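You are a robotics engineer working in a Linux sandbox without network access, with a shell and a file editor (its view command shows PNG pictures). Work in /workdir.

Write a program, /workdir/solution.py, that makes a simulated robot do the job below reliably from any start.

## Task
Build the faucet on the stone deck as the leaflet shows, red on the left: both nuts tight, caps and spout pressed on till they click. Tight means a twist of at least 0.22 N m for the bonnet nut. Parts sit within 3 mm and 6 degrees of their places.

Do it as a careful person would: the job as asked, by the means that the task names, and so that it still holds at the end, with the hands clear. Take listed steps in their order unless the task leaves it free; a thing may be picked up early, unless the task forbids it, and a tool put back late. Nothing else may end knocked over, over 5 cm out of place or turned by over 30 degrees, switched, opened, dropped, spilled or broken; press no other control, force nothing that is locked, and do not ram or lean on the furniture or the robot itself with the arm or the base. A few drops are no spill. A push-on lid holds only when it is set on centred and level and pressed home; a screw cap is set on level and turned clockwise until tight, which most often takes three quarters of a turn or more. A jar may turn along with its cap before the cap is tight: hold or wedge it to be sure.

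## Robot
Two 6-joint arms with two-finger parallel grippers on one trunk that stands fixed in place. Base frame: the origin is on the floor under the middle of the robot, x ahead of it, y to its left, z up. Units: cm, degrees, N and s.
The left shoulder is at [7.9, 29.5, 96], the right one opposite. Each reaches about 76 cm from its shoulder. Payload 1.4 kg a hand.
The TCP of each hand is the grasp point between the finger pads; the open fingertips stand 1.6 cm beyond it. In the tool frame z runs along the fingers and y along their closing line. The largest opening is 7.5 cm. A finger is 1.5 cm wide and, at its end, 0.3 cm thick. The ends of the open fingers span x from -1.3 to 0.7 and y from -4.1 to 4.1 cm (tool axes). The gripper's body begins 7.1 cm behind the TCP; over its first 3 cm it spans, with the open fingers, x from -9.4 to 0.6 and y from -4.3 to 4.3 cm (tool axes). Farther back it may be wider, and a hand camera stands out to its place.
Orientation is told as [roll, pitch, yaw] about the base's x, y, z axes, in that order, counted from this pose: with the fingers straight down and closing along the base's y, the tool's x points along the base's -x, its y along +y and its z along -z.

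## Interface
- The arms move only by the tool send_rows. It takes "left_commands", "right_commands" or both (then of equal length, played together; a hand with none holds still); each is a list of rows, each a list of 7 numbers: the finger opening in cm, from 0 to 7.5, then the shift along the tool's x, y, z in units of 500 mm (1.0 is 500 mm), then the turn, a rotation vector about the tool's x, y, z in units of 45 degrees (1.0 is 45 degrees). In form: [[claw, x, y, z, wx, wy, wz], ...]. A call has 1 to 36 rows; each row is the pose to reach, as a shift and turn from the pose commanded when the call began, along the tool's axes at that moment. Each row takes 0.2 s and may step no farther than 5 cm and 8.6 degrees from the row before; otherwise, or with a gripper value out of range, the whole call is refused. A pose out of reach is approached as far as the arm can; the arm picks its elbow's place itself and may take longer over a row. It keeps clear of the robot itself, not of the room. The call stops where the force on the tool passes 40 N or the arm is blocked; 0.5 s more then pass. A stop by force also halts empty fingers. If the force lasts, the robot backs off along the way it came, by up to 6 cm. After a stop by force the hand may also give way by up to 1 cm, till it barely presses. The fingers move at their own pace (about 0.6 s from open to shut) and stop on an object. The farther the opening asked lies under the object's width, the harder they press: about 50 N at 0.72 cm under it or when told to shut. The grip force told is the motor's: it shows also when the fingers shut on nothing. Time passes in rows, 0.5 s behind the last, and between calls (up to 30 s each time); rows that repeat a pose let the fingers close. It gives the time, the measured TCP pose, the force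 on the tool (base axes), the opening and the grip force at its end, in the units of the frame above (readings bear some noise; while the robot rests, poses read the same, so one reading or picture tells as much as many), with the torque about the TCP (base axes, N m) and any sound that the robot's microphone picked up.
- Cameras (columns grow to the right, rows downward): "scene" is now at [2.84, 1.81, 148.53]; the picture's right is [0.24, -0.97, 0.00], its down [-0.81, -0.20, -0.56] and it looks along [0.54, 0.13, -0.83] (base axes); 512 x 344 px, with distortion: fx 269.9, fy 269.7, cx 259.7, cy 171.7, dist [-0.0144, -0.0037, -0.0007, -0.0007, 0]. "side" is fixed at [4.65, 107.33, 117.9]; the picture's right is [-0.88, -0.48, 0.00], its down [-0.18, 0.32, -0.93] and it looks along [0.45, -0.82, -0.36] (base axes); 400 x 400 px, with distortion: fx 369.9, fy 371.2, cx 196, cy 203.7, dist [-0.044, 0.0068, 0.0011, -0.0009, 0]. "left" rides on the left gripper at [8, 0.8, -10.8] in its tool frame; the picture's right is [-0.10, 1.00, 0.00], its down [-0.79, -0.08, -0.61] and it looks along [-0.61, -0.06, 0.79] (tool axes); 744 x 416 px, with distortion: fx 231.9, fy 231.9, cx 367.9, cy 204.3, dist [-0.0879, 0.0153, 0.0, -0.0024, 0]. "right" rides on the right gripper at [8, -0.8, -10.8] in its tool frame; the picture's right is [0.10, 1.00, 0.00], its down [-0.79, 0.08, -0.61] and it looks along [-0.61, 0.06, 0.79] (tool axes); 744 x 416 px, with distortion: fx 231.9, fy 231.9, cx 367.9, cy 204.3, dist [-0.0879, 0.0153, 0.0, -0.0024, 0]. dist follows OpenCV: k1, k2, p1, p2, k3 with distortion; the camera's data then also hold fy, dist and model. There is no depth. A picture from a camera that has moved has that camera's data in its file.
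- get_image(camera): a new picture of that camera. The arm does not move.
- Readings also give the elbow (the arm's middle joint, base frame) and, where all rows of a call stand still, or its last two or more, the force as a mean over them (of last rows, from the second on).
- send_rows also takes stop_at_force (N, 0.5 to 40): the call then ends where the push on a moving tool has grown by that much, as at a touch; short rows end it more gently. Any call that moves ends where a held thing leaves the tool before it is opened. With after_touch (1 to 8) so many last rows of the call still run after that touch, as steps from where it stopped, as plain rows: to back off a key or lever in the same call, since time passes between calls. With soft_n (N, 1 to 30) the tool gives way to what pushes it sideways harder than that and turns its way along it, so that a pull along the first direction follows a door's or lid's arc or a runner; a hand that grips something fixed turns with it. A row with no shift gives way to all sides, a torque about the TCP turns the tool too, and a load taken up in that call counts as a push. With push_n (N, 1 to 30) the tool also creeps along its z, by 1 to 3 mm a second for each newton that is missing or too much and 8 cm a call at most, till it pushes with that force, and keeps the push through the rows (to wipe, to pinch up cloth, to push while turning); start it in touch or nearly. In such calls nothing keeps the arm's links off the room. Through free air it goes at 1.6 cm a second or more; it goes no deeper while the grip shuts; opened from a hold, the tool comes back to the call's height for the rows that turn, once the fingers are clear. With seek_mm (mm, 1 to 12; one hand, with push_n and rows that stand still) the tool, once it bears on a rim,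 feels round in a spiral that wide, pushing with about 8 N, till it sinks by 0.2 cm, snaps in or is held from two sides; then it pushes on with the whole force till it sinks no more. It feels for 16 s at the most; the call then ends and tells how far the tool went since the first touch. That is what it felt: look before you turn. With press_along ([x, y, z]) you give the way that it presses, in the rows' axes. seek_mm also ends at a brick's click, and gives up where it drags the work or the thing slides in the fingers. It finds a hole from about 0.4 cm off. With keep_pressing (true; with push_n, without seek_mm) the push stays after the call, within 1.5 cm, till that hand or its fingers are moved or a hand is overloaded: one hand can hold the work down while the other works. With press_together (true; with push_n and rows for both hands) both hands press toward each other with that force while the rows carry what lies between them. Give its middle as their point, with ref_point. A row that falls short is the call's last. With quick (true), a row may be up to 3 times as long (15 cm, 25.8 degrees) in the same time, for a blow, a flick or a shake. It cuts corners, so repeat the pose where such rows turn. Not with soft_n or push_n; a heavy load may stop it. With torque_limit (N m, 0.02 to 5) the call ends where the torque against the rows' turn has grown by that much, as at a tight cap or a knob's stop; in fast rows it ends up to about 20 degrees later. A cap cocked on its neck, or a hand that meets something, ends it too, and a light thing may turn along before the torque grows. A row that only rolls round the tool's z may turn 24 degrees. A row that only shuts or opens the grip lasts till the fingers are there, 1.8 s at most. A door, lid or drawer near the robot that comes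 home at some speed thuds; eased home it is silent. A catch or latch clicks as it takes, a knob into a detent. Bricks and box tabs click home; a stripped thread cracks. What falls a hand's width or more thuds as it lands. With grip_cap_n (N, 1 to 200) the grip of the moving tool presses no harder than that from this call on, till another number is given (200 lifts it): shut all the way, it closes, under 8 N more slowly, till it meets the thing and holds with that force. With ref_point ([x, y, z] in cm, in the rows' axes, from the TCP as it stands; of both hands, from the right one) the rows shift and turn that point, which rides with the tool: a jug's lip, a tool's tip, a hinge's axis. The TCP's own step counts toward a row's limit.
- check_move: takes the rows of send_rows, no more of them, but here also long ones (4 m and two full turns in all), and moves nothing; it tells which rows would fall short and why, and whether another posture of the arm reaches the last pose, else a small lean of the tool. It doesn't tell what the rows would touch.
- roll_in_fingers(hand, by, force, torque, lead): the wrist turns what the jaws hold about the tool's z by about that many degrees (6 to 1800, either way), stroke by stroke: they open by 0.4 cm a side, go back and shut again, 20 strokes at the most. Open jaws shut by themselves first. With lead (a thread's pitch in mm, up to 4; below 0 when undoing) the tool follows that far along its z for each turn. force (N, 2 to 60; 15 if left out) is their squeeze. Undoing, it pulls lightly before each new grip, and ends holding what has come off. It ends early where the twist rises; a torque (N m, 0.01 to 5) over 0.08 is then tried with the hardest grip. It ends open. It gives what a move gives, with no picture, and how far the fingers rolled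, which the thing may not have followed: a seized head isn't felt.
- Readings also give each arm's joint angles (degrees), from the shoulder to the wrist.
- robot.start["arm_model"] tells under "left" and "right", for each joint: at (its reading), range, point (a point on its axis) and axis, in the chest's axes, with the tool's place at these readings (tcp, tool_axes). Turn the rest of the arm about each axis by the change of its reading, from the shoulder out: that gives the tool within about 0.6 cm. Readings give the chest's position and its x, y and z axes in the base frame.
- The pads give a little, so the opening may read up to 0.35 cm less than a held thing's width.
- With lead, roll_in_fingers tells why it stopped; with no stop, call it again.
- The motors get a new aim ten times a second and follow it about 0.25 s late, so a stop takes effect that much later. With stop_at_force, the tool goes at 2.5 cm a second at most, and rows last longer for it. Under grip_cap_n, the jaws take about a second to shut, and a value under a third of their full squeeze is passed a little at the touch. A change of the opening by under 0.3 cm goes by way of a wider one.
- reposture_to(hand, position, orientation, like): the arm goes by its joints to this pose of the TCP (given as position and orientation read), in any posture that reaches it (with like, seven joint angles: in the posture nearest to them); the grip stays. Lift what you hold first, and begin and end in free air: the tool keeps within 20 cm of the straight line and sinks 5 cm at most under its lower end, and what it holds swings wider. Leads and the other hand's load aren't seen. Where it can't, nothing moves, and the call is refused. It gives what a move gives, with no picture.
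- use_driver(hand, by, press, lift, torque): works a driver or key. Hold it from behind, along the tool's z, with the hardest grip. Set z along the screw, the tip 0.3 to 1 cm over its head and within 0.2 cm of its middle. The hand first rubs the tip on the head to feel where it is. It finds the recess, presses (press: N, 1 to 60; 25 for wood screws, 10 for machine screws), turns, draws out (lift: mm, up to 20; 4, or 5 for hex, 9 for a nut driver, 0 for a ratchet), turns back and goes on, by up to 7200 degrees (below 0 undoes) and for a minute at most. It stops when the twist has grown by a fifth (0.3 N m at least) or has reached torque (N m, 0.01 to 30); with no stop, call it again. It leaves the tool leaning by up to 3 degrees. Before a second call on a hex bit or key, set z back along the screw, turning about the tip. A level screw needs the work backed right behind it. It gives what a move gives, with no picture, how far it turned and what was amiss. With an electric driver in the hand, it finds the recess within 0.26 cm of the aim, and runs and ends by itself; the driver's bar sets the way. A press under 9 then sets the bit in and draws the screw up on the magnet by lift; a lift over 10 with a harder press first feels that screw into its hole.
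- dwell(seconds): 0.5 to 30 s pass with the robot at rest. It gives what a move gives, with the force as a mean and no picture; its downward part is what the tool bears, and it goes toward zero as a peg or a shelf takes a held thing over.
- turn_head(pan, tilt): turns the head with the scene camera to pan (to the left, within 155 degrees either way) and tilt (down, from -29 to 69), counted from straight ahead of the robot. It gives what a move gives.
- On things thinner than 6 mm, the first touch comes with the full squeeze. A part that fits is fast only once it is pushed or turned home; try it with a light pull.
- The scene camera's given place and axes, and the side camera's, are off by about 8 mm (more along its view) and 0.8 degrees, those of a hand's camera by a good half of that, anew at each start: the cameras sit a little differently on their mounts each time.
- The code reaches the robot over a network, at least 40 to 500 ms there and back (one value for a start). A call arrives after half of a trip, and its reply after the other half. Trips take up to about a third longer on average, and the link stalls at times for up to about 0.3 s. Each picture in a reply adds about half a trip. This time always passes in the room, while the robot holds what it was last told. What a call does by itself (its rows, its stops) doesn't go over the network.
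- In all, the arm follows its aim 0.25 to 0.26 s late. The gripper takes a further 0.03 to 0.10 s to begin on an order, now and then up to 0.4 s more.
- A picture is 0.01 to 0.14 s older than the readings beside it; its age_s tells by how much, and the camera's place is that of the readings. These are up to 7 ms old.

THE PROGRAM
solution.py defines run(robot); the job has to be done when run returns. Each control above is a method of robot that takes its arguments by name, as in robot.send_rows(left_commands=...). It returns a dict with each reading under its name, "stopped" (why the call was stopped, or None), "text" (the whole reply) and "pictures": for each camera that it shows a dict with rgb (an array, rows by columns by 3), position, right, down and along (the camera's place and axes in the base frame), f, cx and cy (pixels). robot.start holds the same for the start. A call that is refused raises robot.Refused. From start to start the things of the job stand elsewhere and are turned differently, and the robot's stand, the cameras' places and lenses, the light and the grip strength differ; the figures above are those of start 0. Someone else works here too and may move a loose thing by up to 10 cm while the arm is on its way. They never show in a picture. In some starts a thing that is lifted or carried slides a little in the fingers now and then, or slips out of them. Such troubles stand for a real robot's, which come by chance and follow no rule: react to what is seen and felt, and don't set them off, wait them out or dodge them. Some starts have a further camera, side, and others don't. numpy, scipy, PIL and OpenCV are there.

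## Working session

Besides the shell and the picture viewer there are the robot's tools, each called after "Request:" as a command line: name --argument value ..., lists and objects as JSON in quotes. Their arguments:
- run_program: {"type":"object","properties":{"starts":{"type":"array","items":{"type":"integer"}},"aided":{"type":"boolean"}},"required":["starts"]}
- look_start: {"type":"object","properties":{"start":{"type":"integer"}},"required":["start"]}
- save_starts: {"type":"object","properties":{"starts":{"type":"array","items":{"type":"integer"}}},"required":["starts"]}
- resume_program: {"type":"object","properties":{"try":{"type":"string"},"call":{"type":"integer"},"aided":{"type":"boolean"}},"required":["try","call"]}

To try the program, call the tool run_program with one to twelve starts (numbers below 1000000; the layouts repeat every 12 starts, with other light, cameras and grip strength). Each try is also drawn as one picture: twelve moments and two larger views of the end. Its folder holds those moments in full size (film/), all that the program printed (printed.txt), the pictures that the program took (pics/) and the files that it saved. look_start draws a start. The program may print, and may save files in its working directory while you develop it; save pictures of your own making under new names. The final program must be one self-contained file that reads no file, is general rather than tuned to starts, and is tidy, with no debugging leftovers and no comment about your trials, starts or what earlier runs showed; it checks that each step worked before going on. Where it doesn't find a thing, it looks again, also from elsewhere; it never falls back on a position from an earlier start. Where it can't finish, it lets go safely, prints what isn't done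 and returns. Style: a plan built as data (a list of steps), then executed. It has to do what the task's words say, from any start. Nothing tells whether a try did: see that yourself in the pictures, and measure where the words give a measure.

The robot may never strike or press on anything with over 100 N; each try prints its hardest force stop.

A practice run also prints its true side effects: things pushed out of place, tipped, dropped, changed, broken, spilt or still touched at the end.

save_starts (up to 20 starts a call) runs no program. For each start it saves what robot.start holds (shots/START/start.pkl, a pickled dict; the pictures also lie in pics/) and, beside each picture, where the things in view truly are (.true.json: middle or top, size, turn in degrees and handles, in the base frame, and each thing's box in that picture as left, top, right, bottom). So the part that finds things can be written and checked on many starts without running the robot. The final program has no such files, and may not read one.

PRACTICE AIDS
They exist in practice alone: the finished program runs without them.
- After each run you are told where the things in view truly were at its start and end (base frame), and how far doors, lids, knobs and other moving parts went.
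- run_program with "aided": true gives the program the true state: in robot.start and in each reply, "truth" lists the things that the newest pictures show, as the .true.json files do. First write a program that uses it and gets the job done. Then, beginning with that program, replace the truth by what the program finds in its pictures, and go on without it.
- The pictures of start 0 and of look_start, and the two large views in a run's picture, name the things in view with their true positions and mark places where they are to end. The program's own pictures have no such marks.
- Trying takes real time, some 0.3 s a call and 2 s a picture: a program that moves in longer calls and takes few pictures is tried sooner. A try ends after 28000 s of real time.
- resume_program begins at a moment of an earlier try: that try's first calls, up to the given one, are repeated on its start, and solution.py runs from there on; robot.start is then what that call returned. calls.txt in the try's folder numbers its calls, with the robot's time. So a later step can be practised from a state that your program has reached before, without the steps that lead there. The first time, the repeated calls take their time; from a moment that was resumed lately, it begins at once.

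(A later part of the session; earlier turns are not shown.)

```bash
cd /workdir; cat src/40_vision.py src/60_belief.py
```

```text
# ----------------------------------------------------------------------------------------------
# Vision: shapes are matched to pictures by their edges and their paints.
# ----------------------------------------------------------------------------------------------

def ramp(value, none, full):
    return np.clip((value - none) / (full - none), 0, 1)


WOOD = np.array([228, 188, 137])
# Steel mirrors what is around it, so its entry tells what cannot be steel and counts against a match.
PAINTS = {
    DARK: lambda r, g, b: ramp(np.maximum(np.maximum(r, g), b), 130, 60),
    RED: lambda r, g, b: ramp(r / g, 1.6, 2.3),
    BLUE: lambda r, g, b: ramp(b / np.maximum(r, g), 1.15, 1.5),
    BRASS: lambda r, g, b: ramp(b / g, 0.7, 0.5) * ramp(r / g, 1.9, 1.6),
    WHITE: lambda r, g, b: ramp(np.minimum(b, r), 170, 205),
    SKY: lambda r, g, b: ramp(b / r, 0.85, 1.0),
    STEEL: lambda r, g, b: np.maximum(ramp(np.maximum(r, b), 110, 60), ramp(np.minimum(b / g, np.minimum(g / r, r / b)), 0.65, 0.45)),
}


def sample(image, uv, how=cv2.INTER_LINEAR):
    return cv2.remap(image, uv.astype(np.float32), None, how, borderMode=cv2.BORDER_REPLICATE)


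class View:
    """A picture with its camera."""
    BINS, MARGIN = 8, 72

    def __init__(self, picture):
        u, _, vt = np.linalg.svd(np.array([picture["right"], picture["down"], picture["along"]], float).T)
        self.pose = frame(picture["position"], u @ vt)
        self.focal = np.array([picture["f"], picture.get("fy", picture["f"])], float)
        self.centre = np.array([picture["cx"], picture["cy"]], float)
        self.lens = [float(k) for k in picture.get("dist", np.zeros(5))]
        self.rgb = np.asarray(picture["rgb"], np.uint8)
        self.size = np.array(self.rgb.shape[1::-1])

    def halved(self):
        small = object.__new__(View)
        small.pose, small.lens, small.rgb = self.pose, self.lens, cv2.pyrDown(self.rgb)
        small.focal, small.centre, small.size = self.focal / 2, self.centre / 2, np.array(small.rgb.shape[1::-1])
        return small

    @property
    def eye(self):
        return self.pose[:3, 3]

    def project(self, points):
        local = (points - self.eye) @ self.pose[:3, :3]
        flat = (local[..., 0] + 1j * local[..., 1]) / np.maximum(local[..., 2], 0.35 * norm(local) + 1e-9)
        k1, k2, p1, p2, k3 = self.lens
        r2, skew = abs(flat) ** 2, complex(p2, p1)
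        bent = flat * (1 + r2 * (k1 + r2 * (k2 + r2 * k3)) + skew.conjugate() * flat) + 2 * skew * r2
        return np.asarray(bent)[..., None].view(float) * self.focal + self.centre

    def jacobian(self, points):
        """Pixels per cm of each point's shift: n x 2 x 3."""
        uv = self.project(points[:, None] + 0.01 * np.eye(4, 3))
        return (uv[:, :3] - uv[:, 3:]).transpose(0, 2, 1) * 100

    def shows(self, points, margin=3):
        uv = self.project(points)
        return ((uv > margin) & (uv < self.size - 1 - margin)).all(-1)

    def exposed(self):
        """The picture with its brightness and colour cast evened out by the wood of the bench."""
        pixels = self.rgb[::3, ::3].reshape(-1, 3).astype(float)
        r, g, b = pixels.T
        bright = max(np.percentile(r, 90), 100)
        wood = (r > 0.7 * bright) & (abs(b - 0.55 * r) < 0.25 * r) & (abs(g - 0.79 * r) < 0.19 * r)
        return self.rgb * np.float32(WOOD / np.median(pixels[wood], axis=0) if wood.mean() > 0.05 else 235 / bright)

    @cached_property
    def signal(self):
        """Brightness and two colour differences, scaled so that edges of each count alike."""
        return cv2.transform(np.sqrt(self.exposed() + 20), 22 * np.array([[0.33, 0.34, 0.33], [1, -1, 0], [0.45, 0.45, -0.9]]))

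    @cached_property
    def maps(self):
        """How well each pixel shows an edge across each direction, then each paint: 0 to 255."""
        smooth = cv2.GaussianBlur(self.signal, (0, 0), 0.6)
        gx, gy = (cv2.Sobel(smooth, cv2.CV_32F, *order, scale=0.125) for order in ((1, 0), (0, 1)))
        xx, xy, yy = (cv2.transform(a * b, np.ones((1, 3))) for a, b in ((gx, gx), (gx, gy), (gy, gy)))
        strength, even, odd = np.sqrt(xx + yy), xx - yy, 2 * xy
        scale = 1 / ((cv2.magnitude(even, odd) * strength + 1e-3) * (strength + 2.5 + 0.6 * cv2.blur(strength, (9, 9))))
        maps = [np.maximum(even * math.cos(phi) + odd * math.sin(phi), 0) ** 2 * scale
                for phi in np.arange(self.BINS) * 2 * math.pi / self.BINS]
        colours = cv2.split(cv2.GaussianBlur(self.exposed(), (0, 0), 0.6) + np.float32(8))
        maps += [paint(*colours) for paint in PAINTS.values()]
        return np.array([np.pad(cv2.convertScaleAbs(image, alpha=255), self.MARGIN) for image in maps])


class Sketch:
    """What a view would show of a shape: edge points and painted points, less those hidden."""

    def __init__(self, view, shape, others=Shape(), gap_px=3.0):
        points, directions = shape.edges(view.eye, gap_px / view.focal[0])
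        patches, paints = shape.patches(view.eye)
        spots, count = np.vstack([points, patches]), len(points)
        own = ~shape.hides(spots, view.eye)
        shown = own & view.shows(spots)
        shown[shown] = ~others.hides(spots[shown], view.eye)
        self.share = shown[:count].sum() / max(own[:count].sum(), 1)
        self.points, self.directions = points[shown[:count]], directions[shown[:count]]
        painted = {paint: patches[shown[count:] & (paints == paint)] for paint in set(paints)}
        self.painted = {paint: spots for paint, spots in painted.items() if len(spots) >= 3}

    def trace(self, view, move):
        """The edge points after the move: in space, in the picture, and their normals there."""
        points, ahead = apply(move, [self.points, self.points + 0.02 * self.directions])
        uv, onward = view.project(np.array([points, ahead]))
        return points, uv, unit(onward - uv)[:, ::-1] * (1, -1)

    def scores(self, view, move, reach):
        """How well the sketch matches when it is moved and then slid by up to reach pixels."""
        _, uv, normals = self.trace(view, move)
        groups = [(np.round(np.arctan2(normals[:, 1], normals[:, 0]) / np.pi * view.BINS) % view.BINS, uv, 1.0)]
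        for paint, points in self.painted.items():
            weight = -0.5 if paint == STEEL else 0.35 / len(self.painted.keys() - {STEEL})
            groups.append((view.BINS + paint, view.project(apply(move, points)), weight))
            if paint not in (DARK, STEEL):
                hull = cv2.convexHull(uv.astype(np.float32))[:, 0]
                groups.append((view.BINS + paint, hull + 2.5 * unit(hull - hull.mean(0)), -weight))
        layers = np.concatenate([np.zeros(len(spots)) + layer for layer, spots, _ in groups]).astype(int)
        weights = np.concatenate([np.full(len(spots), weight / len(spots) / 255, np.float32) for _, spots, weight in groups])
        u, v = (np.vstack([spots for _, spots, _ in groups]).round().clip(0, view.size - 1) + view.MARGIN - reach).astype(int).T
        side = 2 * reach[1] + 1, 2 * reach[0] + 1
        windows = np.lib.stride_tricks.sliding_window_view(view.maps, side, axis=(1, 2))
        return (weights @ windows[layers, v, u].reshape(len(u), -1).astype(np.float32)).reshape(side)


@dataclass
class Match:
    pose: np.ndarray
    score: float = 0.0
    spread: np.ndarray = None
    share: float = 0.0


def edge_offsets(view, uv, normals, reach):
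    """For each point: how far along its normal the nearest clear edge lies, and how clear it is."""
    steps = np.arange(-reach - 1, reach + 1.01, 0.5)
    line = uv[:, None] + steps[:, None] * normals[:, None]
    along = normals[:, None, ::-1] * (1, -1)
    lines = np.vstack([line - along, line, line + along])
    colours = sample(view.signal, lines, cv2.INTER_CUBIC).reshape(3, *line.shape[:2], 3).sum(0) / 3
    slope, steps = norm(colours[:, 2:] - colours[:, :-2]), steps[1:-1]
    left, here, right = slope[:, :-2], slope[:, 1:-1], slope[:, 2:]
    merit = (here >= left) * (here > right) * np.sqrt(here) * np.exp(-(steps[1:-1] / reach) ** 2)
    at = np.arange(len(uv)), merit.argmax(1)
    fine = 0.25 * (left[at] - right[at]) / np.minimum(left[at] - 2 * here[at] + right[at], -1e-6)
    return steps[1:-1][at[1]] + fine.clip(-0.3, 0.3), (merit[at] > 0) * ramp(here[at], 2.0, 14.0)


def refine(view, sketch, start, guess, doubt, pivot, reaches):
    """Pull the sketch (drawn at the pose start) onto the picture's edges, held back by the guess."""
    pose, sure = start, np.linalg.inv(doubt)
    for reach in reaches:
        points, uv, normals = sketch.trace(view, pose @ inverse(start))
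        offsets, clear = edge_offsets(view, uv, normals, reach)
        J = (normals[:, None] @ view.jacobian(points) @ step_jacobian(points - pivot))[:, 0]
        strayed, step = step_between(guess, pose, pivot), np.zeros(6)
        for _ in range(3):
            weight = clear / (1 + ((offsets - J @ step) / (0.3 * reach)) ** 2) * min(1.0, 60 / len(uv)) / 0.5 ** 2
            H = J.T @ (J * weight[:, None]) + sure
            step = np.linalg.solve(H, J.T @ (weight * offsets) - sure @ strayed)
        pose = nudged(pose, step, pivot)
    return pose, np.linalg.inv(H)


def locate(view, shape, guess, doubt, pivot, others=Shape()):
    """Find a shape near its guessed pose. doubt is the covariance of the guess about the pivot."""
    sketch = Sketch(view, shape.moved(guess), others, 4.0)
    if len(sketch.points) < 10:
        return Match(guess, 0.0, doubt)
    each = view.jacobian(sketch.points) @ step_jacobian(sketch.points - pivot)
    J = each.mean(0)
    seen = J @ doubt @ J.T + np.eye(2)
    gain, sure = doubt @ J.T @ np.linalg.inv(seen), np.linalg.inv(doubt)
    reach = np.clip(3 * np.sqrt(np.diag(seen)), 3, 70).astype(int)
    slides = np.stack(np.meshgrid(*(np.arange(-r, r + 1) for r in reach)), axis=-1)
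    cost = 0.008 * dot(slides @ np.linalg.inv(seen), slides)
    draws = np.random.default_rng(0).standard_normal((48, 6)) @ np.linalg.cholesky(doubt).T
    draws[0] = 0
    draws -= draws @ (gain @ J).T
    normals = sketch.trace(view, np.eye(4))[2]
    warp = np.std((normals[:, None] @ each)[:, 0] @ draws.T)
    found = []
    for step in draws[:math.ceil(8 * warp ** 2)]:
        scores = cv2.GaussianBlur(sketch.scores(view, nudged(np.eye(4), step, pivot), reach), (0, 0), 0.8) - cost
        found.append((scores.max(), step + gain @ slides.reshape(-1, 2)[scores.argmax()]))
    matches = []
    for _, step in sorted(found, key=lambda item: -item[0])[:3]:
        start = nudged(guess, step, pivot)
        for reaches, gap in (((5, 3.5, 2.5), 4.0), ((2, 1.5, 1.5), 2.5)):
            sketch = Sketch(view, shape.moved(start), others, gap)
            if len(sketch.points) < 10:
                break
            drawn, (start, cov) = start, refine(view, sketch, start, guess, doubt, pivot, reaches)
        else:
            strayed = step_between(guess, start, pivot)
            score = sketch.scores(view, start @ inverse(drawn), np.zeros(2, int)).item()
            matches.append(Match(start, score - 0.002 * strayed @ sure @ strayed, cov, sketch.share))
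    return max(matches, key=lambda match: match.score, default=Match(guess, 0.0, doubt))


# ----------------------------------------------------------------------------------------------
# Belief: one Kalman filter over the arms' errors, the cameras' mounts and the poses of things.
# ----------------------------------------------------------------------------------------------

def carry(T):
    """Turns a step about the origin of the frame T into one about the origin that T is given from."""
    R = T[:3, :3]
    return np.block([[R, np.radians(cross(T[:3, 3], R.T).T)], [np.zeros((3, 3)), R]])


@dataclass
class Estimate:
    """A pose, and its step about the origin for an error in each unknown."""
    pose: np.ndarray
    sway: np.ndarray

    def __matmul__(self, other):
        if isinstance(other, Estimate):
            return Estimate(self.pose @ other.pose, self.sway + carry(self.pose) @ other.sway)
        return Estimate(self.pose @ other, self.sway)

    def inverse(self):
        back = inverse(self.pose)
        return Estimate(back, -carry(back) @ self.sway)

    def about(self, pivot):
        return carry(frame(-pivot)) @ self.sway


class Belief:
    """Each name stands for six unknowns: a pose, or one number for each joint."""

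    def __init__(self, names):
        self.slots = {name: slice(6 * i, 6 * i + 6) for i, name in enumerate(names)}
        self.mean, self.cov = np.zeros(6 * len(names)), np.zeros((6 * len(names),) * 2)
        self.poses = {}

    def pick(self, name):
        return np.eye(len(self.mean))[self.slots[name]]

    def fixed(self, pose):
        return Estimate(pose, np.zeros((6, len(self.mean))))

    def frame(self, name):
        return Estimate(self.poses[name], carry(frame(self.poses[name][:3, 3])) @ self.pick(name))

    def doubt(self, estimate, pivot):
        return estimate.about(pivot) @ self.cov @ estimate.about(pivot).T

    def blur(self, name, noise):
        self.cov[self.slots[name], self.slots[name]] += noise

    def fade(self, name, keep, sigma):
        """Forget part of what is known of these unknowns."""
        slot = self.slots[name]
        self.mean[slot] *= keep
        self.cov[slot] *= keep
        self.cov[:, slot] *= keep
        self.blur(name, np.diag((1 - keep ** 2) * sigma ** 2 * np.ones(6)))

    def assign(self, name, estimate, noise):
        change = np.eye(len(self.mean))
        change[self.slots[name]] = estimate.about(estimate.pose[:3, 3])
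        self.poses[name], self.cov = estimate.pose, change @ self.cov @ change.T
        self.blur(name, noise)

    def learn(self, H, before, step, after):
        """A measurement moved H by step, and narrowed its covariance from before to after."""
        gain = self.cov @ H.T @ np.linalg.inv(before)
        self.cov = self.cov - gain @ (before - after) @ gain.T
        self.cov = (self.cov + self.cov.T) / 2
        change = gain @ step
        self.mean += change
        for name, pose in self.poses.items():
            self.poses[name] = nudged(pose, change[self.slots[name]], pose[:3, 3])
```

```bash
cd /workdir; cat src/80_scene.py src/85_planning.py
```

```text
# ----------------------------------------------------------------------------------------------
# The scene: where the things are, and how pictures tell it.
# ----------------------------------------------------------------------------------------------

@dataclass(eq=False)
class Thing:
    """Its pose in the belief is given from its holder: an arm, the deck, or (None) the floor."""
    kind: Kind
    holder: object = None
    on_stand: bool = True
    clicked: bool = False

    @property
    def shape(self):
        return self.kind.shape + self.kind.stand if self.on_stand else self.kind.shape


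@dataclass(eq=False)
class Shot:
    """A view with the arm that took it (None for the head), as that arm then stood."""
    view: View
    arm: Arm = None
    q: np.ndarray = None
    gap: float = 0.0


def grid(lo, hi, gap):
    """Points all over a rectangle of the bench."""
    return np.stack(np.meshgrid(*(np.arange(a, b, gap) for a, b in zip(lo, hi)), [BENCH_Z]), axis=-1)[:, :, 0]


WORK_AREA = (20, -60), (86, 84)


class Scene:
    def __init__(self):
        self.deck, self.trays, self.rings = Thing(DECK), [Thing(TRAY), Thing(TRAY)], [Thing(RING), Thing(RING)]
        self.parts = [Thing(kind) for kind in PARTS]
        self.things = [self.deck, *self.trays, *self.rings, *self.parts]
        self.belief = Belief([(side, name) for side in SIDES for name in Arm.UNKNOWNS] + ["head", *self.things])
        self.empty_stands, self.last_seen = Shape(), {}

    def known(self, things=None):
        return [thing for thing in (self.things if things is None else things) if thing in self.belief.poses]

    def base(self, holder):
        if holder is None:
            return self.belief.fixed(np.eye(4))
        return holder.hand() if isinstance(holder, Arm) else self.estimate(holder)

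    def estimate(self, thing):
        return self.base(thing.holder) @ self.belief.frame(thing)

    def pose(self, thing):
        pose = self.belief.poses[thing]
        return pose if thing.holder is None else self.base(thing.holder).pose @ pose

    def foot(self, thing):
        return self.pose(thing)[:3, 3]

    def hand_over(self, thing, holder, noise):
        """From now on the thing moves with this holder."""
        self.belief.assign(thing, self.base(holder).inverse() @ self.estimate(thing), noise)
        thing.holder = holder

    def forget(self, thing):
        self.last_seen[thing] = self.foot(thing)
        thing.holder = None
        del self.belief.poses[thing]

    def floor(self, points, slab=True):
        """The height of the bench, tray or slab under each point."""
        heights = np.full(np.shape(points)[:-1], BENCH_Z)
        for thing in self.known(self.trays + [self.deck] * slab):
            half, top = (SLAB_HALF, SLAB_TOP) if thing is self.deck else (TRAY_HALF, TRAY_FLOOR)
            within = (abs(apply(inverse(self.pose(thing)), points)[..., :2]) < half).all(-1)
            heights = np.where(within, BENCH_Z + top, heights)
        return heights

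    def room(self, feet, others):
        """How much free space there is round things that stand at these feet."""
        rooms = [np.min([shape.distance(feet + Z * height) for height in (0.3, 2.0, 5.0)], axis=0)
                 for shape in (Shape(others.cones), others)]
        return np.where(feet[..., 2] > BENCH_Z + SLAB_TOP / 2, *rooms)

    def solids(self, without=(), keep=lambda thing, foot: True):
        poses = {thing: self.pose(thing) for thing in self.known() if thing not in without}
        return joined([self.empty_stands] + [thing.shape.moved(pose) for thing, pose in poses.items() if keep(thing, pose[:3, 3])])

    def camera(self, shot):
        """The shot's camera as now believed. The view is put there."""
        mount = self.belief.frame((shot.arm.side, "mount") if shot.arm else "head")
        camera = shot.arm.hand(shot.q) @ mount if shot.arm else mount
        shot.view.pose = camera.pose
        return camera

    def blind(self, shot):
        return (fingers(shot.gap) + PALM).moved(shot.arm.hand(shot.q).pose) if shot.arm else Shape()

    def screens(self, shot, point, without):
        """What may hide a thing at this point from the shot."""
        ray = point - shot.view.eye

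        def in_the_way(thing, foot):
            along = np.clip((foot - shot.view.eye) @ ray / (ray @ ray), 0, 1)
            return thing is self.deck or thing.kind is not TRAY and (
                without is self.deck or norm(foot - shot.view.eye - along * ray) < 6 + thing.kind.height)

        return self.blind(shot) + self.solids([without], in_the_way)

    def calibrate(self, shot):
        """The fingers' outline tells how the camera sits on the hand."""
        mount, view = self.belief.frame((shot.arm.side, "mount")), shot.view
        view.pose = mount.pose
        H = -mount.about(view.eye)
        before = H @ self.belief.cov @ H.T + spread(0.02, 0.05)
        match = locate(view, fingers(shot.gap), np.eye(4), before, view.eye)
        if match.score > 0.5:
            self.belief.learn(H, before, step_between(np.eye(4), match.pose, view.eye), match.spread)

    def match(self, shot, thing, estimate, extra=0.0):
        """Look for the thing near this estimate. Gives the match and what it would teach the belief."""
        camera, kind = self.camera(shot), thing.kind
        pivot = apply(estimate.pose, Z * kind.height / 2)
        H = estimate.about(pivot) - camera.about(pivot)
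        ray = pivot - shot.view.eye
        shift, tilt = ((0.001, 0.001, 0.002), 0.1) if kind is DECK else ((0.002, 0.002, 0.012), 1.0)
        before = H @ self.belief.cov @ H.T + spread(np.array(shift) * norm(ray), tilt, turn_onto(Z, ray)) + extra
        match = locate(shot.view, thing.shape, estimate.pose, before, pivot, self.screens(shot, pivot, thing))
        return match, (H, before, step_between(estimate.pose, match.pose, pivot), match.spread)

    def observe(self, shot, thing, least=0.6, upset=None):
        """Mend the belief from a shot. Tells whether the thing was there, or None if it is out of sight.
        upset is the covariance of a shift that the thing may or may not have made since it was last seen."""
        match, lesson = self.match(shot, thing, self.estimate(thing))
        if match.share < 0.25:
            return None
        least *= thing.kind.plain
        if upset is not None and match.score < 0.95 * thing.kind.plain:
            self.belief.blur(thing, upset)
            other, other_lesson = self.match(shot, thing, self.estimate(thing))
            if other.score > max(match.score + 0.07, least):
                match, lesson = other, other_lesson
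            else:
                self.belief.blur(thing, -upset)
        if match.score > least:
            self.belief.learn(*lesson)
        return match.score > least

    def pinch(self, thing, arm, pad):
        """The arm's fingers have shut on the thing at its point pad: that lies midway between them, and its axis along them."""
        self.hand_over(thing, arm, spread((0.07, 0.3, 0.07), 1.5) + spread(0, (0, 0, 3), inverse(arm.hand().pose)[:3, :3]))
        held = self.belief.frame(thing)
        point, axis = apply(held.pose, pad), held.pose[:3, 2]
        H = np.array([held.about(point)[1], cross(axis, Y) @ held.about(point)[3:]])
        before = H @ self.belief.cov @ H.T + np.diag([0.02, 0.5]) ** 2
        self.belief.learn(H, before, -np.array([point[1], math.degrees(axis[1])]), np.zeros((2, 2)))

    def likeness(self, shot, thing, spots):
        """How much the shot looks like the thing standing at each spot, and at what yaw."""
        self.camera(shot)
        kind, view = thing.kind, shot.view.halved() if thing.kind.large else shot.view
        middle = Z * kind.height / 2
        near = np.flatnonzero(view.shows(spots + middle) & (norm(spots - view.eye) < (62 if shot.arm else 150)))
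        uv = view.project(spots[near] + middle)
        _, tiles = np.unique(uv // (20 if kind.large else 40) @ (1, 1000), return_inverse=True)
        yaws = np.arange(0, kind.period or 1, 5 if kind.large else 18 if kind.period == 90 else 30)
        scores = np.zeros((len(spots), len(yaws)), np.float32)
        for inside in (tiles == tile for tile in range(tiles.max(initial=-1) + 1)):
            anchor = spots[near[inside]].mean(0)
            slides = uv[inside] - view.project(anchor + middle)
            reach = np.ceil(abs(slides).max(0)).astype(int) + 1
            for i, yaw in enumerate(yaws):
                sketch = Sketch(view, thing.shape.moved(upright(anchor, yaw)))
                if len(sketch.points) < 8 or sketch.share < 0.5:
                    break
                table = cv2.GaussianBlur(sketch.scores(view, np.eye(4), reach), (0, 0), 0.6)
                scores[near[inside], i] = sample(table, (slides + reach)[None])[0]
                if scores[near[inside]].max() < 0.08:
                    break
        return scores.max(1), yaws[scores.argmax(1)]

    def suggestions(self, shots, thing, area, count):
        """The poses on the bench where the shots agree best that the thing stands."""
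        kind = thing.kind
        spots = grid(*area, 0.7 if kind.large else 0.3)
        size, spots = spots.shape[:2], spots.reshape(-1, 3)
        spots[:, 2] = self.rest_height(thing, spots)
        scores, yaws = map(np.array, zip(*(self.likeness(shot, thing, spots) for shot in shots)))
        nearby = np.array([cv2.dilate(score.reshape(size), np.ones((5, 5))).ravel() for score in scores])
        agreed, poses = nearby.max(0) * 0.3 + np.sort(nearby, axis=0)[-2:].mean(0) * 0.7, []
        while len(poses) < count and agreed.max() > 0.15:
            gaps = norm(spots - spots[agreed.argmax()])
            agreed[gaps < kind.radius + 1] = 0
            shot, i = np.unravel_index((scores * (gaps < 1.5)).argmax(), scores.shape)
            if self.is_free(thing, spots[i]):
                poses += [upright(spots[i], yaws[shot, i] + flip) for flip in (0, 180)[:1 + (kind is DECK)]]
        return poses

    def rest_height(self, thing, points):
        return BENCH_Z if thing.kind.large else self.floor(points) + thing.kind.raised * thing.on_stand

    def is_free(self, thing, foot):
        """Whether nothing else is known to stand there."""
        if thing.kind is TRAY:
            return all(norm(self.foot(tray) - foot) > 20 for tray in self.known(self.trays))
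        return self.room(foot, self.solids(keep=lambda other, _: other.kind is not TRAY)) > 0.6 * thing.kind.radius

    def resting(self, thing, shift):
        """How unsure the pose of a thing is that was found on the bench."""
        if thing.kind.large:
            return spread((shift, shift, 0.05), (0.15, 0.15, 5))
        return spread((shift, shift, 0.12), (4, 4, 8) if thing.kind is HANDLE else (1, 1, 12))

    def weigh(self, thing, pose, shots):
        """How well the nearest shots bear out that the thing stands about there, and where just."""
        middle = apply(pose, Z * thing.kind.height / 2)
        ranges = {shot: norm(self.camera(shot).pose[:3, 3] - middle) for shot in shots}
        doubt, merits, weights = self.resting(thing, 0.8), [], []
        for shot in sorted(shots, key=ranges.get):
            if shot.view.shows(middle, 10) and len(merits) < 3:
                match, _ = self.match(shot, thing, self.belief.fixed(pose), doubt)
                if match.share > 0.4:
                    merits.append(match.score / thing.kind.plain)
                    weights.append(match.share ** 2 / ranges[shot] ** 3)
                    if merits[-1] > 0.5:
                        pose, doubt = match.pose, match.spread + self.resting(thing, 0.2) * 0.3
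        return np.average(merits, weights=weights) if merits else 0.0, pose

    def find(self, things, shots, area=WORK_AREA):
        """Look for things whose places are unknown. Tells whether all were found."""
        missing = {kind: [thing for thing in things if thing.kind is kind and thing not in self.belief.poses]
                   for kind in (thing.kind for thing in things)}
        offers = [(*self.weigh(alike[0], pose, shots), alike) for kind, alike in missing.items() if alike
                  for pose in self.suggestions(shots[:1] if kind.large else shots, alike[0], area, len(alike) + 2)]
        for merit, pose, alike in sorted(offers, key=lambda offer: -offer[0]):
            if merit > 0.6 and alike and self.is_free(alike[0], pose[:3, 3]):
                self.settle(alike.pop(0), pose, shots)
        return not any(missing.values())

    def settle(self, thing, pose, shots):
        foot = pose[:3, 3] * (1, 1, 0)
        height = self.rest_height(thing, foot)
        thing.holder = None
        self.belief.assign(thing, self.belief.fixed(upright(foot + Z * height, heading(pose[:3, 0]))),
                           self.resting(thing, 2.0 if thing is self.deck else 0.6))
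        for shot in shots:
            self.observe(shot, thing, 0.7)


# ----------------------------------------------------------------------------------------------
# Planning: which arm takes a part in which way, and how the hand gets there.
# ----------------------------------------------------------------------------------------------

LEANS = (12, 22, 30, 36, 41, 45, 49, 52, 56, 60, 65, 71, 78)
SPIN_STEP = 7.5
SPINS = np.arange(0, 360, SPIN_STEP)
SPUN = np.array([upright(0, spin) for spin in SPINS])


@dataclass
class Hold:
    """An arm with its grip, spun about the part's axis. The open hand comes from above, or head on."""
    side: str
    grip: Grip
    spin: float
    head_on: bool = False

    def hand(self, part, back=0.0):
        pose = part @ upright(0, self.spin) @ self.grip.pose
        return shifted(pose, back * self.way(pose))

    def way(self, hand):
        return -hand[:3, 2] if self.head_on else Z

    def clear(self, thing):
        """How far back along that way the fingers are clear of the thing."""
        return 1 + (thing.kind.radius + 1 if self.head_on else thing.kind.height - self.grip.tip)


def clearances(obstacles, poses, balls):
    """For each pose of the hand and each of its balls: the room to the obstacles, and the height over the bench."""
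    poses = np.array(poses)
    points = balls[:, :3] @ poses[:, :3, :3].transpose(0, 2, 1) + poses[:, None, :3, 3]
    return obstacles.distance(points) - balls[:, 3], points[..., 2] - balls[:, 3] - BENCH_Z


class Site:
    """A pose of a part, and what it costs to hold it there and up to rise over it: by side, grip and spin.
    The costs begin as the arms' strain; the want of room is added for those that are examined."""

    def __init__(self, scene, thing, pose, taking, rise=1.5):
        self.pose, self.taking = pose, taking
        self.grips = [replace(grip, lean=lean) for grip in thing.kind.grips for lean in LEANS]
        hands = pose @ SPUN @ np.array([grip.pose for grip in self.grips])[:, None]
        self.costs = np.array([np.maximum(strain(side, hands), strain(side, frame(Z * rise) @ hands)) for side in SIDES])
        for i, grip in enumerate(self.grips):
            self.costs[:, i] += taking * grip.cost + 0.3 * (grip.lean / 35) ** 2
            if taking and grip.spins:
                self.costs[:, i, ~np.isin(SPINS, grip.spins)] = np.inf
        self.others = scene.solids([thing], lambda other, foot: other.kind.large or norm(foot - pose[:3, 3]) < 35)
        self.own = thing.shape.moved(pose) if taking else Shape()
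        self.floor = scene.floor(pose[:3, 3], slab=False) - BENCH_Z
        self.examined = {}

    def examine(self, index):
        """The hold at this index, with its cost made final."""
        if index not in self.examined:
            side, grip = SIDES[index[0]], self.grips[index[1]]
            holds = [Hold(side, grip, SPINS[index[2]], head_on) for head_on in (False, True)]
            costs = [self.crowding(holds[0], self.others, grip.width, (grip.width + grip.opening) / 2, grip.opening)]
            if self.taking and np.isfinite(costs[0]):
                costs = [costs[0] + self.crowding(holds[0], self.own, grip.opening),
                         costs[0] + self.crowding(holds[1], self.own + self.others, grip.opening) + 0.3]
            self.costs[index] += min(costs)
            self.examined[index] = holds[np.argmin(costs)]
        return self.examined[index]

    def crowding(self, hold, obstacles, *gaps):
        balls, poses = hand_balls(hold.side, *gaps), np.array([hold.hand(self.pose, back) for back in (0, 1, 2.2, 3.6, 5.2, 7)])
        room, height = clearances(obstacles, poses, balls)
        room, tips = room.min(0), balls[:, 2] > -1.5
        rest = min(room[~tips].min(), height[0, ~tips].min() - self.floor)
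        if room[tips].min() < 0.03 or rest < 0.1 or not in_range(solve(hold.side, poses)[0], 3).all():
            return np.inf
        return 6 * max(0.8 - room[tips].min(), 0) ** 2 + 2 * max(1.3 - rest, 0) ** 2


def cheapest(totals, needs, bound):
    """The cheapest entry of a table of costs whose first axes are side and grip, examining only what it must.
    totals gives a part of the table, needs the sites and indices that an entry rests on."""
    table = totals(...)
    while table.min() < bound:
        entry = np.unravel_index(table.argmin(), table.shape)
        fresh = [(site, index) for site, index in needs(*entry) if index not in site.examined]
        if not fresh:
            return table.min(), entry, [site.examine(index) for site, index in needs(*entry)]
        fresh[0][0].examine(fresh[0][1])
        table[entry[:2]] = totals(entry[:2])
    return np.inf, None, [None, None]


def best_carry(source, target, misfit, bound=40):
    """The cheapest holds at the two sites with one arm and grip. misfit is the cost by the change of spin."""
    turned = misfit[(np.arange(len(SPINS)) - np.arange(len(SPINS))[:, None]) % len(SPINS)]
    cost, _, holds = cheapest(lambda where: source.costs[where][..., None] + 1.3 * target.costs[where][..., None, :] + turned,
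                              lambda side, grip, i, j: [(source, (side, grip, i)), (target, (side, grip, j))], min(bound, 40))
    return cost, *holds


def misfits(kind):
    """What it costs to set a part on its post turned by each spin. The spout can be swivelled afterwards."""
    if not kind.period:
        return np.zeros(len(SPINS))
    off = abs(wrap(SPINS, kind.period))
    return np.where(off < 1, 0, 5 + off / 40 if kind is SPOUT else np.inf)


def free_spots(scene, thing):
    """Open places on the slab and on or between the trays, where a part can be put down: the roomiest first."""
    spots = grid(*WORK_AREA, 1.5).reshape(-1, 3)
    corners = [apply(scene.pose(other), (*((SLAB_HALF if other is scene.deck else TRAY_HALF) - 3) * signs, 0))[:2]
               for other in scene.known([scene.deck, *scene.trays]) for signs in itertools.product((-1, 1), repeat=2)]
    spots = spots[(np.c_[spots[:, :2], np.ones(len(spots))] @ ConvexHull(corners).equations.T).max(1) < 0]
    spots[:, 2] = scene.floor(spots)
    around = scene.floor(spots[:, None] + (thing.kind.radius + 1) * SPUN[::6, :3, 0])
    spots = spots[(around == spots[:, 2:]).all(1)]
    room, chosen = scene.room(spots, scene.solids([thing])) - thing.kind.radius, []
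    while room.max(initial=0) > 1.5:
        chosen.append(spots[room.argmax()])
        room[norm(spots - chosen[-1]) < 7] = 0
    return chosen


@dataclass
class Leg:
    """One carry of a part: to its seat, or else to a spot on the bench."""
    cost: float
    take: Hold
    put: Hold
    spot: np.ndarray = None


def plan_leg(scene, thing, seat, rise):
    """The next carry on the part's way to its seat. It is put down in between if that makes both carries easier."""
    pose, fits = scene.pose(thing), misfits(thing.kind)
    source, target = Site(scene, thing, pose, True), Site(scene, thing, seat, False, rise)
    best = Leg(*best_carry(source, target, fits))
    for spot in free_spots(scene, thing) if best.cost > 9 and thing.kind.stands else ():
        cost, take, put = best_carry(source, Site(scene, thing, frame(spot), False), np.zeros(len(SPINS)), best.cost - 5)
        if take:
            onward = Site(scene, thing, upright(spot, put.spin - take.spin), True)
            cost += 3 + best_carry(onward, target, fits, best.cost - cost - 3)[0]
            if cost < best.cost:
                best = Leg(cost, take, put, spot)
    return replace(best, put=replace(best.put, head_on=best.take.head_on)) if best.take else None


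def plan_stroke(scene, thing, wanted):
    """A hold on a part that sits on its post, and how much of the wanted turn can be made from it."""
    pose = scene.pose(thing)
    source, swept = Site(scene, thing, pose, True), Site(scene, thing, pose, False)
    steps = np.arange(round(min(abs(wanted), 120) / SPIN_STEP) + 1)
    passed = (np.arange(len(SPINS))[:, None] + int(np.sign(wanted)) * steps) % len(SPINS)
    shortfall = 5 * steps[-1] / (steps + 1e-3) + 2 * (steps < steps[-1])
    _, entry, holds = cheapest(
        lambda where: np.maximum(source.costs[where][..., None], np.maximum.accumulate(swept.costs[where][..., passed], -1)) + shortfall,
        lambda side, grip, i, k: [(source, (side, grip, i))] + [(swept, (side, grip, j)) for j in passed[i, k:0:-1]], 40)
    if entry and (entry[-1] < steps[-1] or abs(wanted) > 120):
        wanted = math.copysign(entry[-1] * SPIN_STEP, wanted)
    return holds[0], wanted


def plan_way(obstacles, side, start, goal, balls):
    """Straight stretches from start to goal that keep clear: as few and as low as will do. None if there are none."""
    def room(poses):
        return np.minimum(*clearances(obstacles, poses, balls)).min(1)

    ends, best = room([start, goal]), (-0.8, None)
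    for by_home, rise in itertools.product((False, True), (None, 0, 3, 6, 10, 15, 21)):
        stops, level = [start, goal], max(start[2, 3], goal[2, 3]) + (rise or 0)
        if rise is not None:
            stops[1:1] = [within_reach(side, shifted(end, Z * (level - end[2, 3]))) if level > end[2, 3] + 0.5 else None for end in stops]
        if by_home:
            stops.insert(len(stops) // 2, polar(side, heading(outward(side, (start + goal)[:3, 3] / 2)), 40, level, 25))
        stops = [stop for stop in stops if stop is not None]
        poses = np.array([pose for a, b in zip(stops, stops[1:]) for pose in line(a, b)])
        q, spare = solve(side, poses)
        if spare.min() > 0.3 and in_range(q, 2).all():
            wanted = [end - 0.2 + 0.3 * norm((poses[:, :3, 3] - pose[:3, 3])[:, :2]) for end, pose in zip(ends, (start, goal))]
            spare_room = (room(poses) - np.minimum(3.0, np.minimum(*wanted))).min()
            if spare_room > 0:
                return stops[1:]
            best = max(best, (spare_room, stops[1:]), key=lambda option: option[0])
    return best[1]
```

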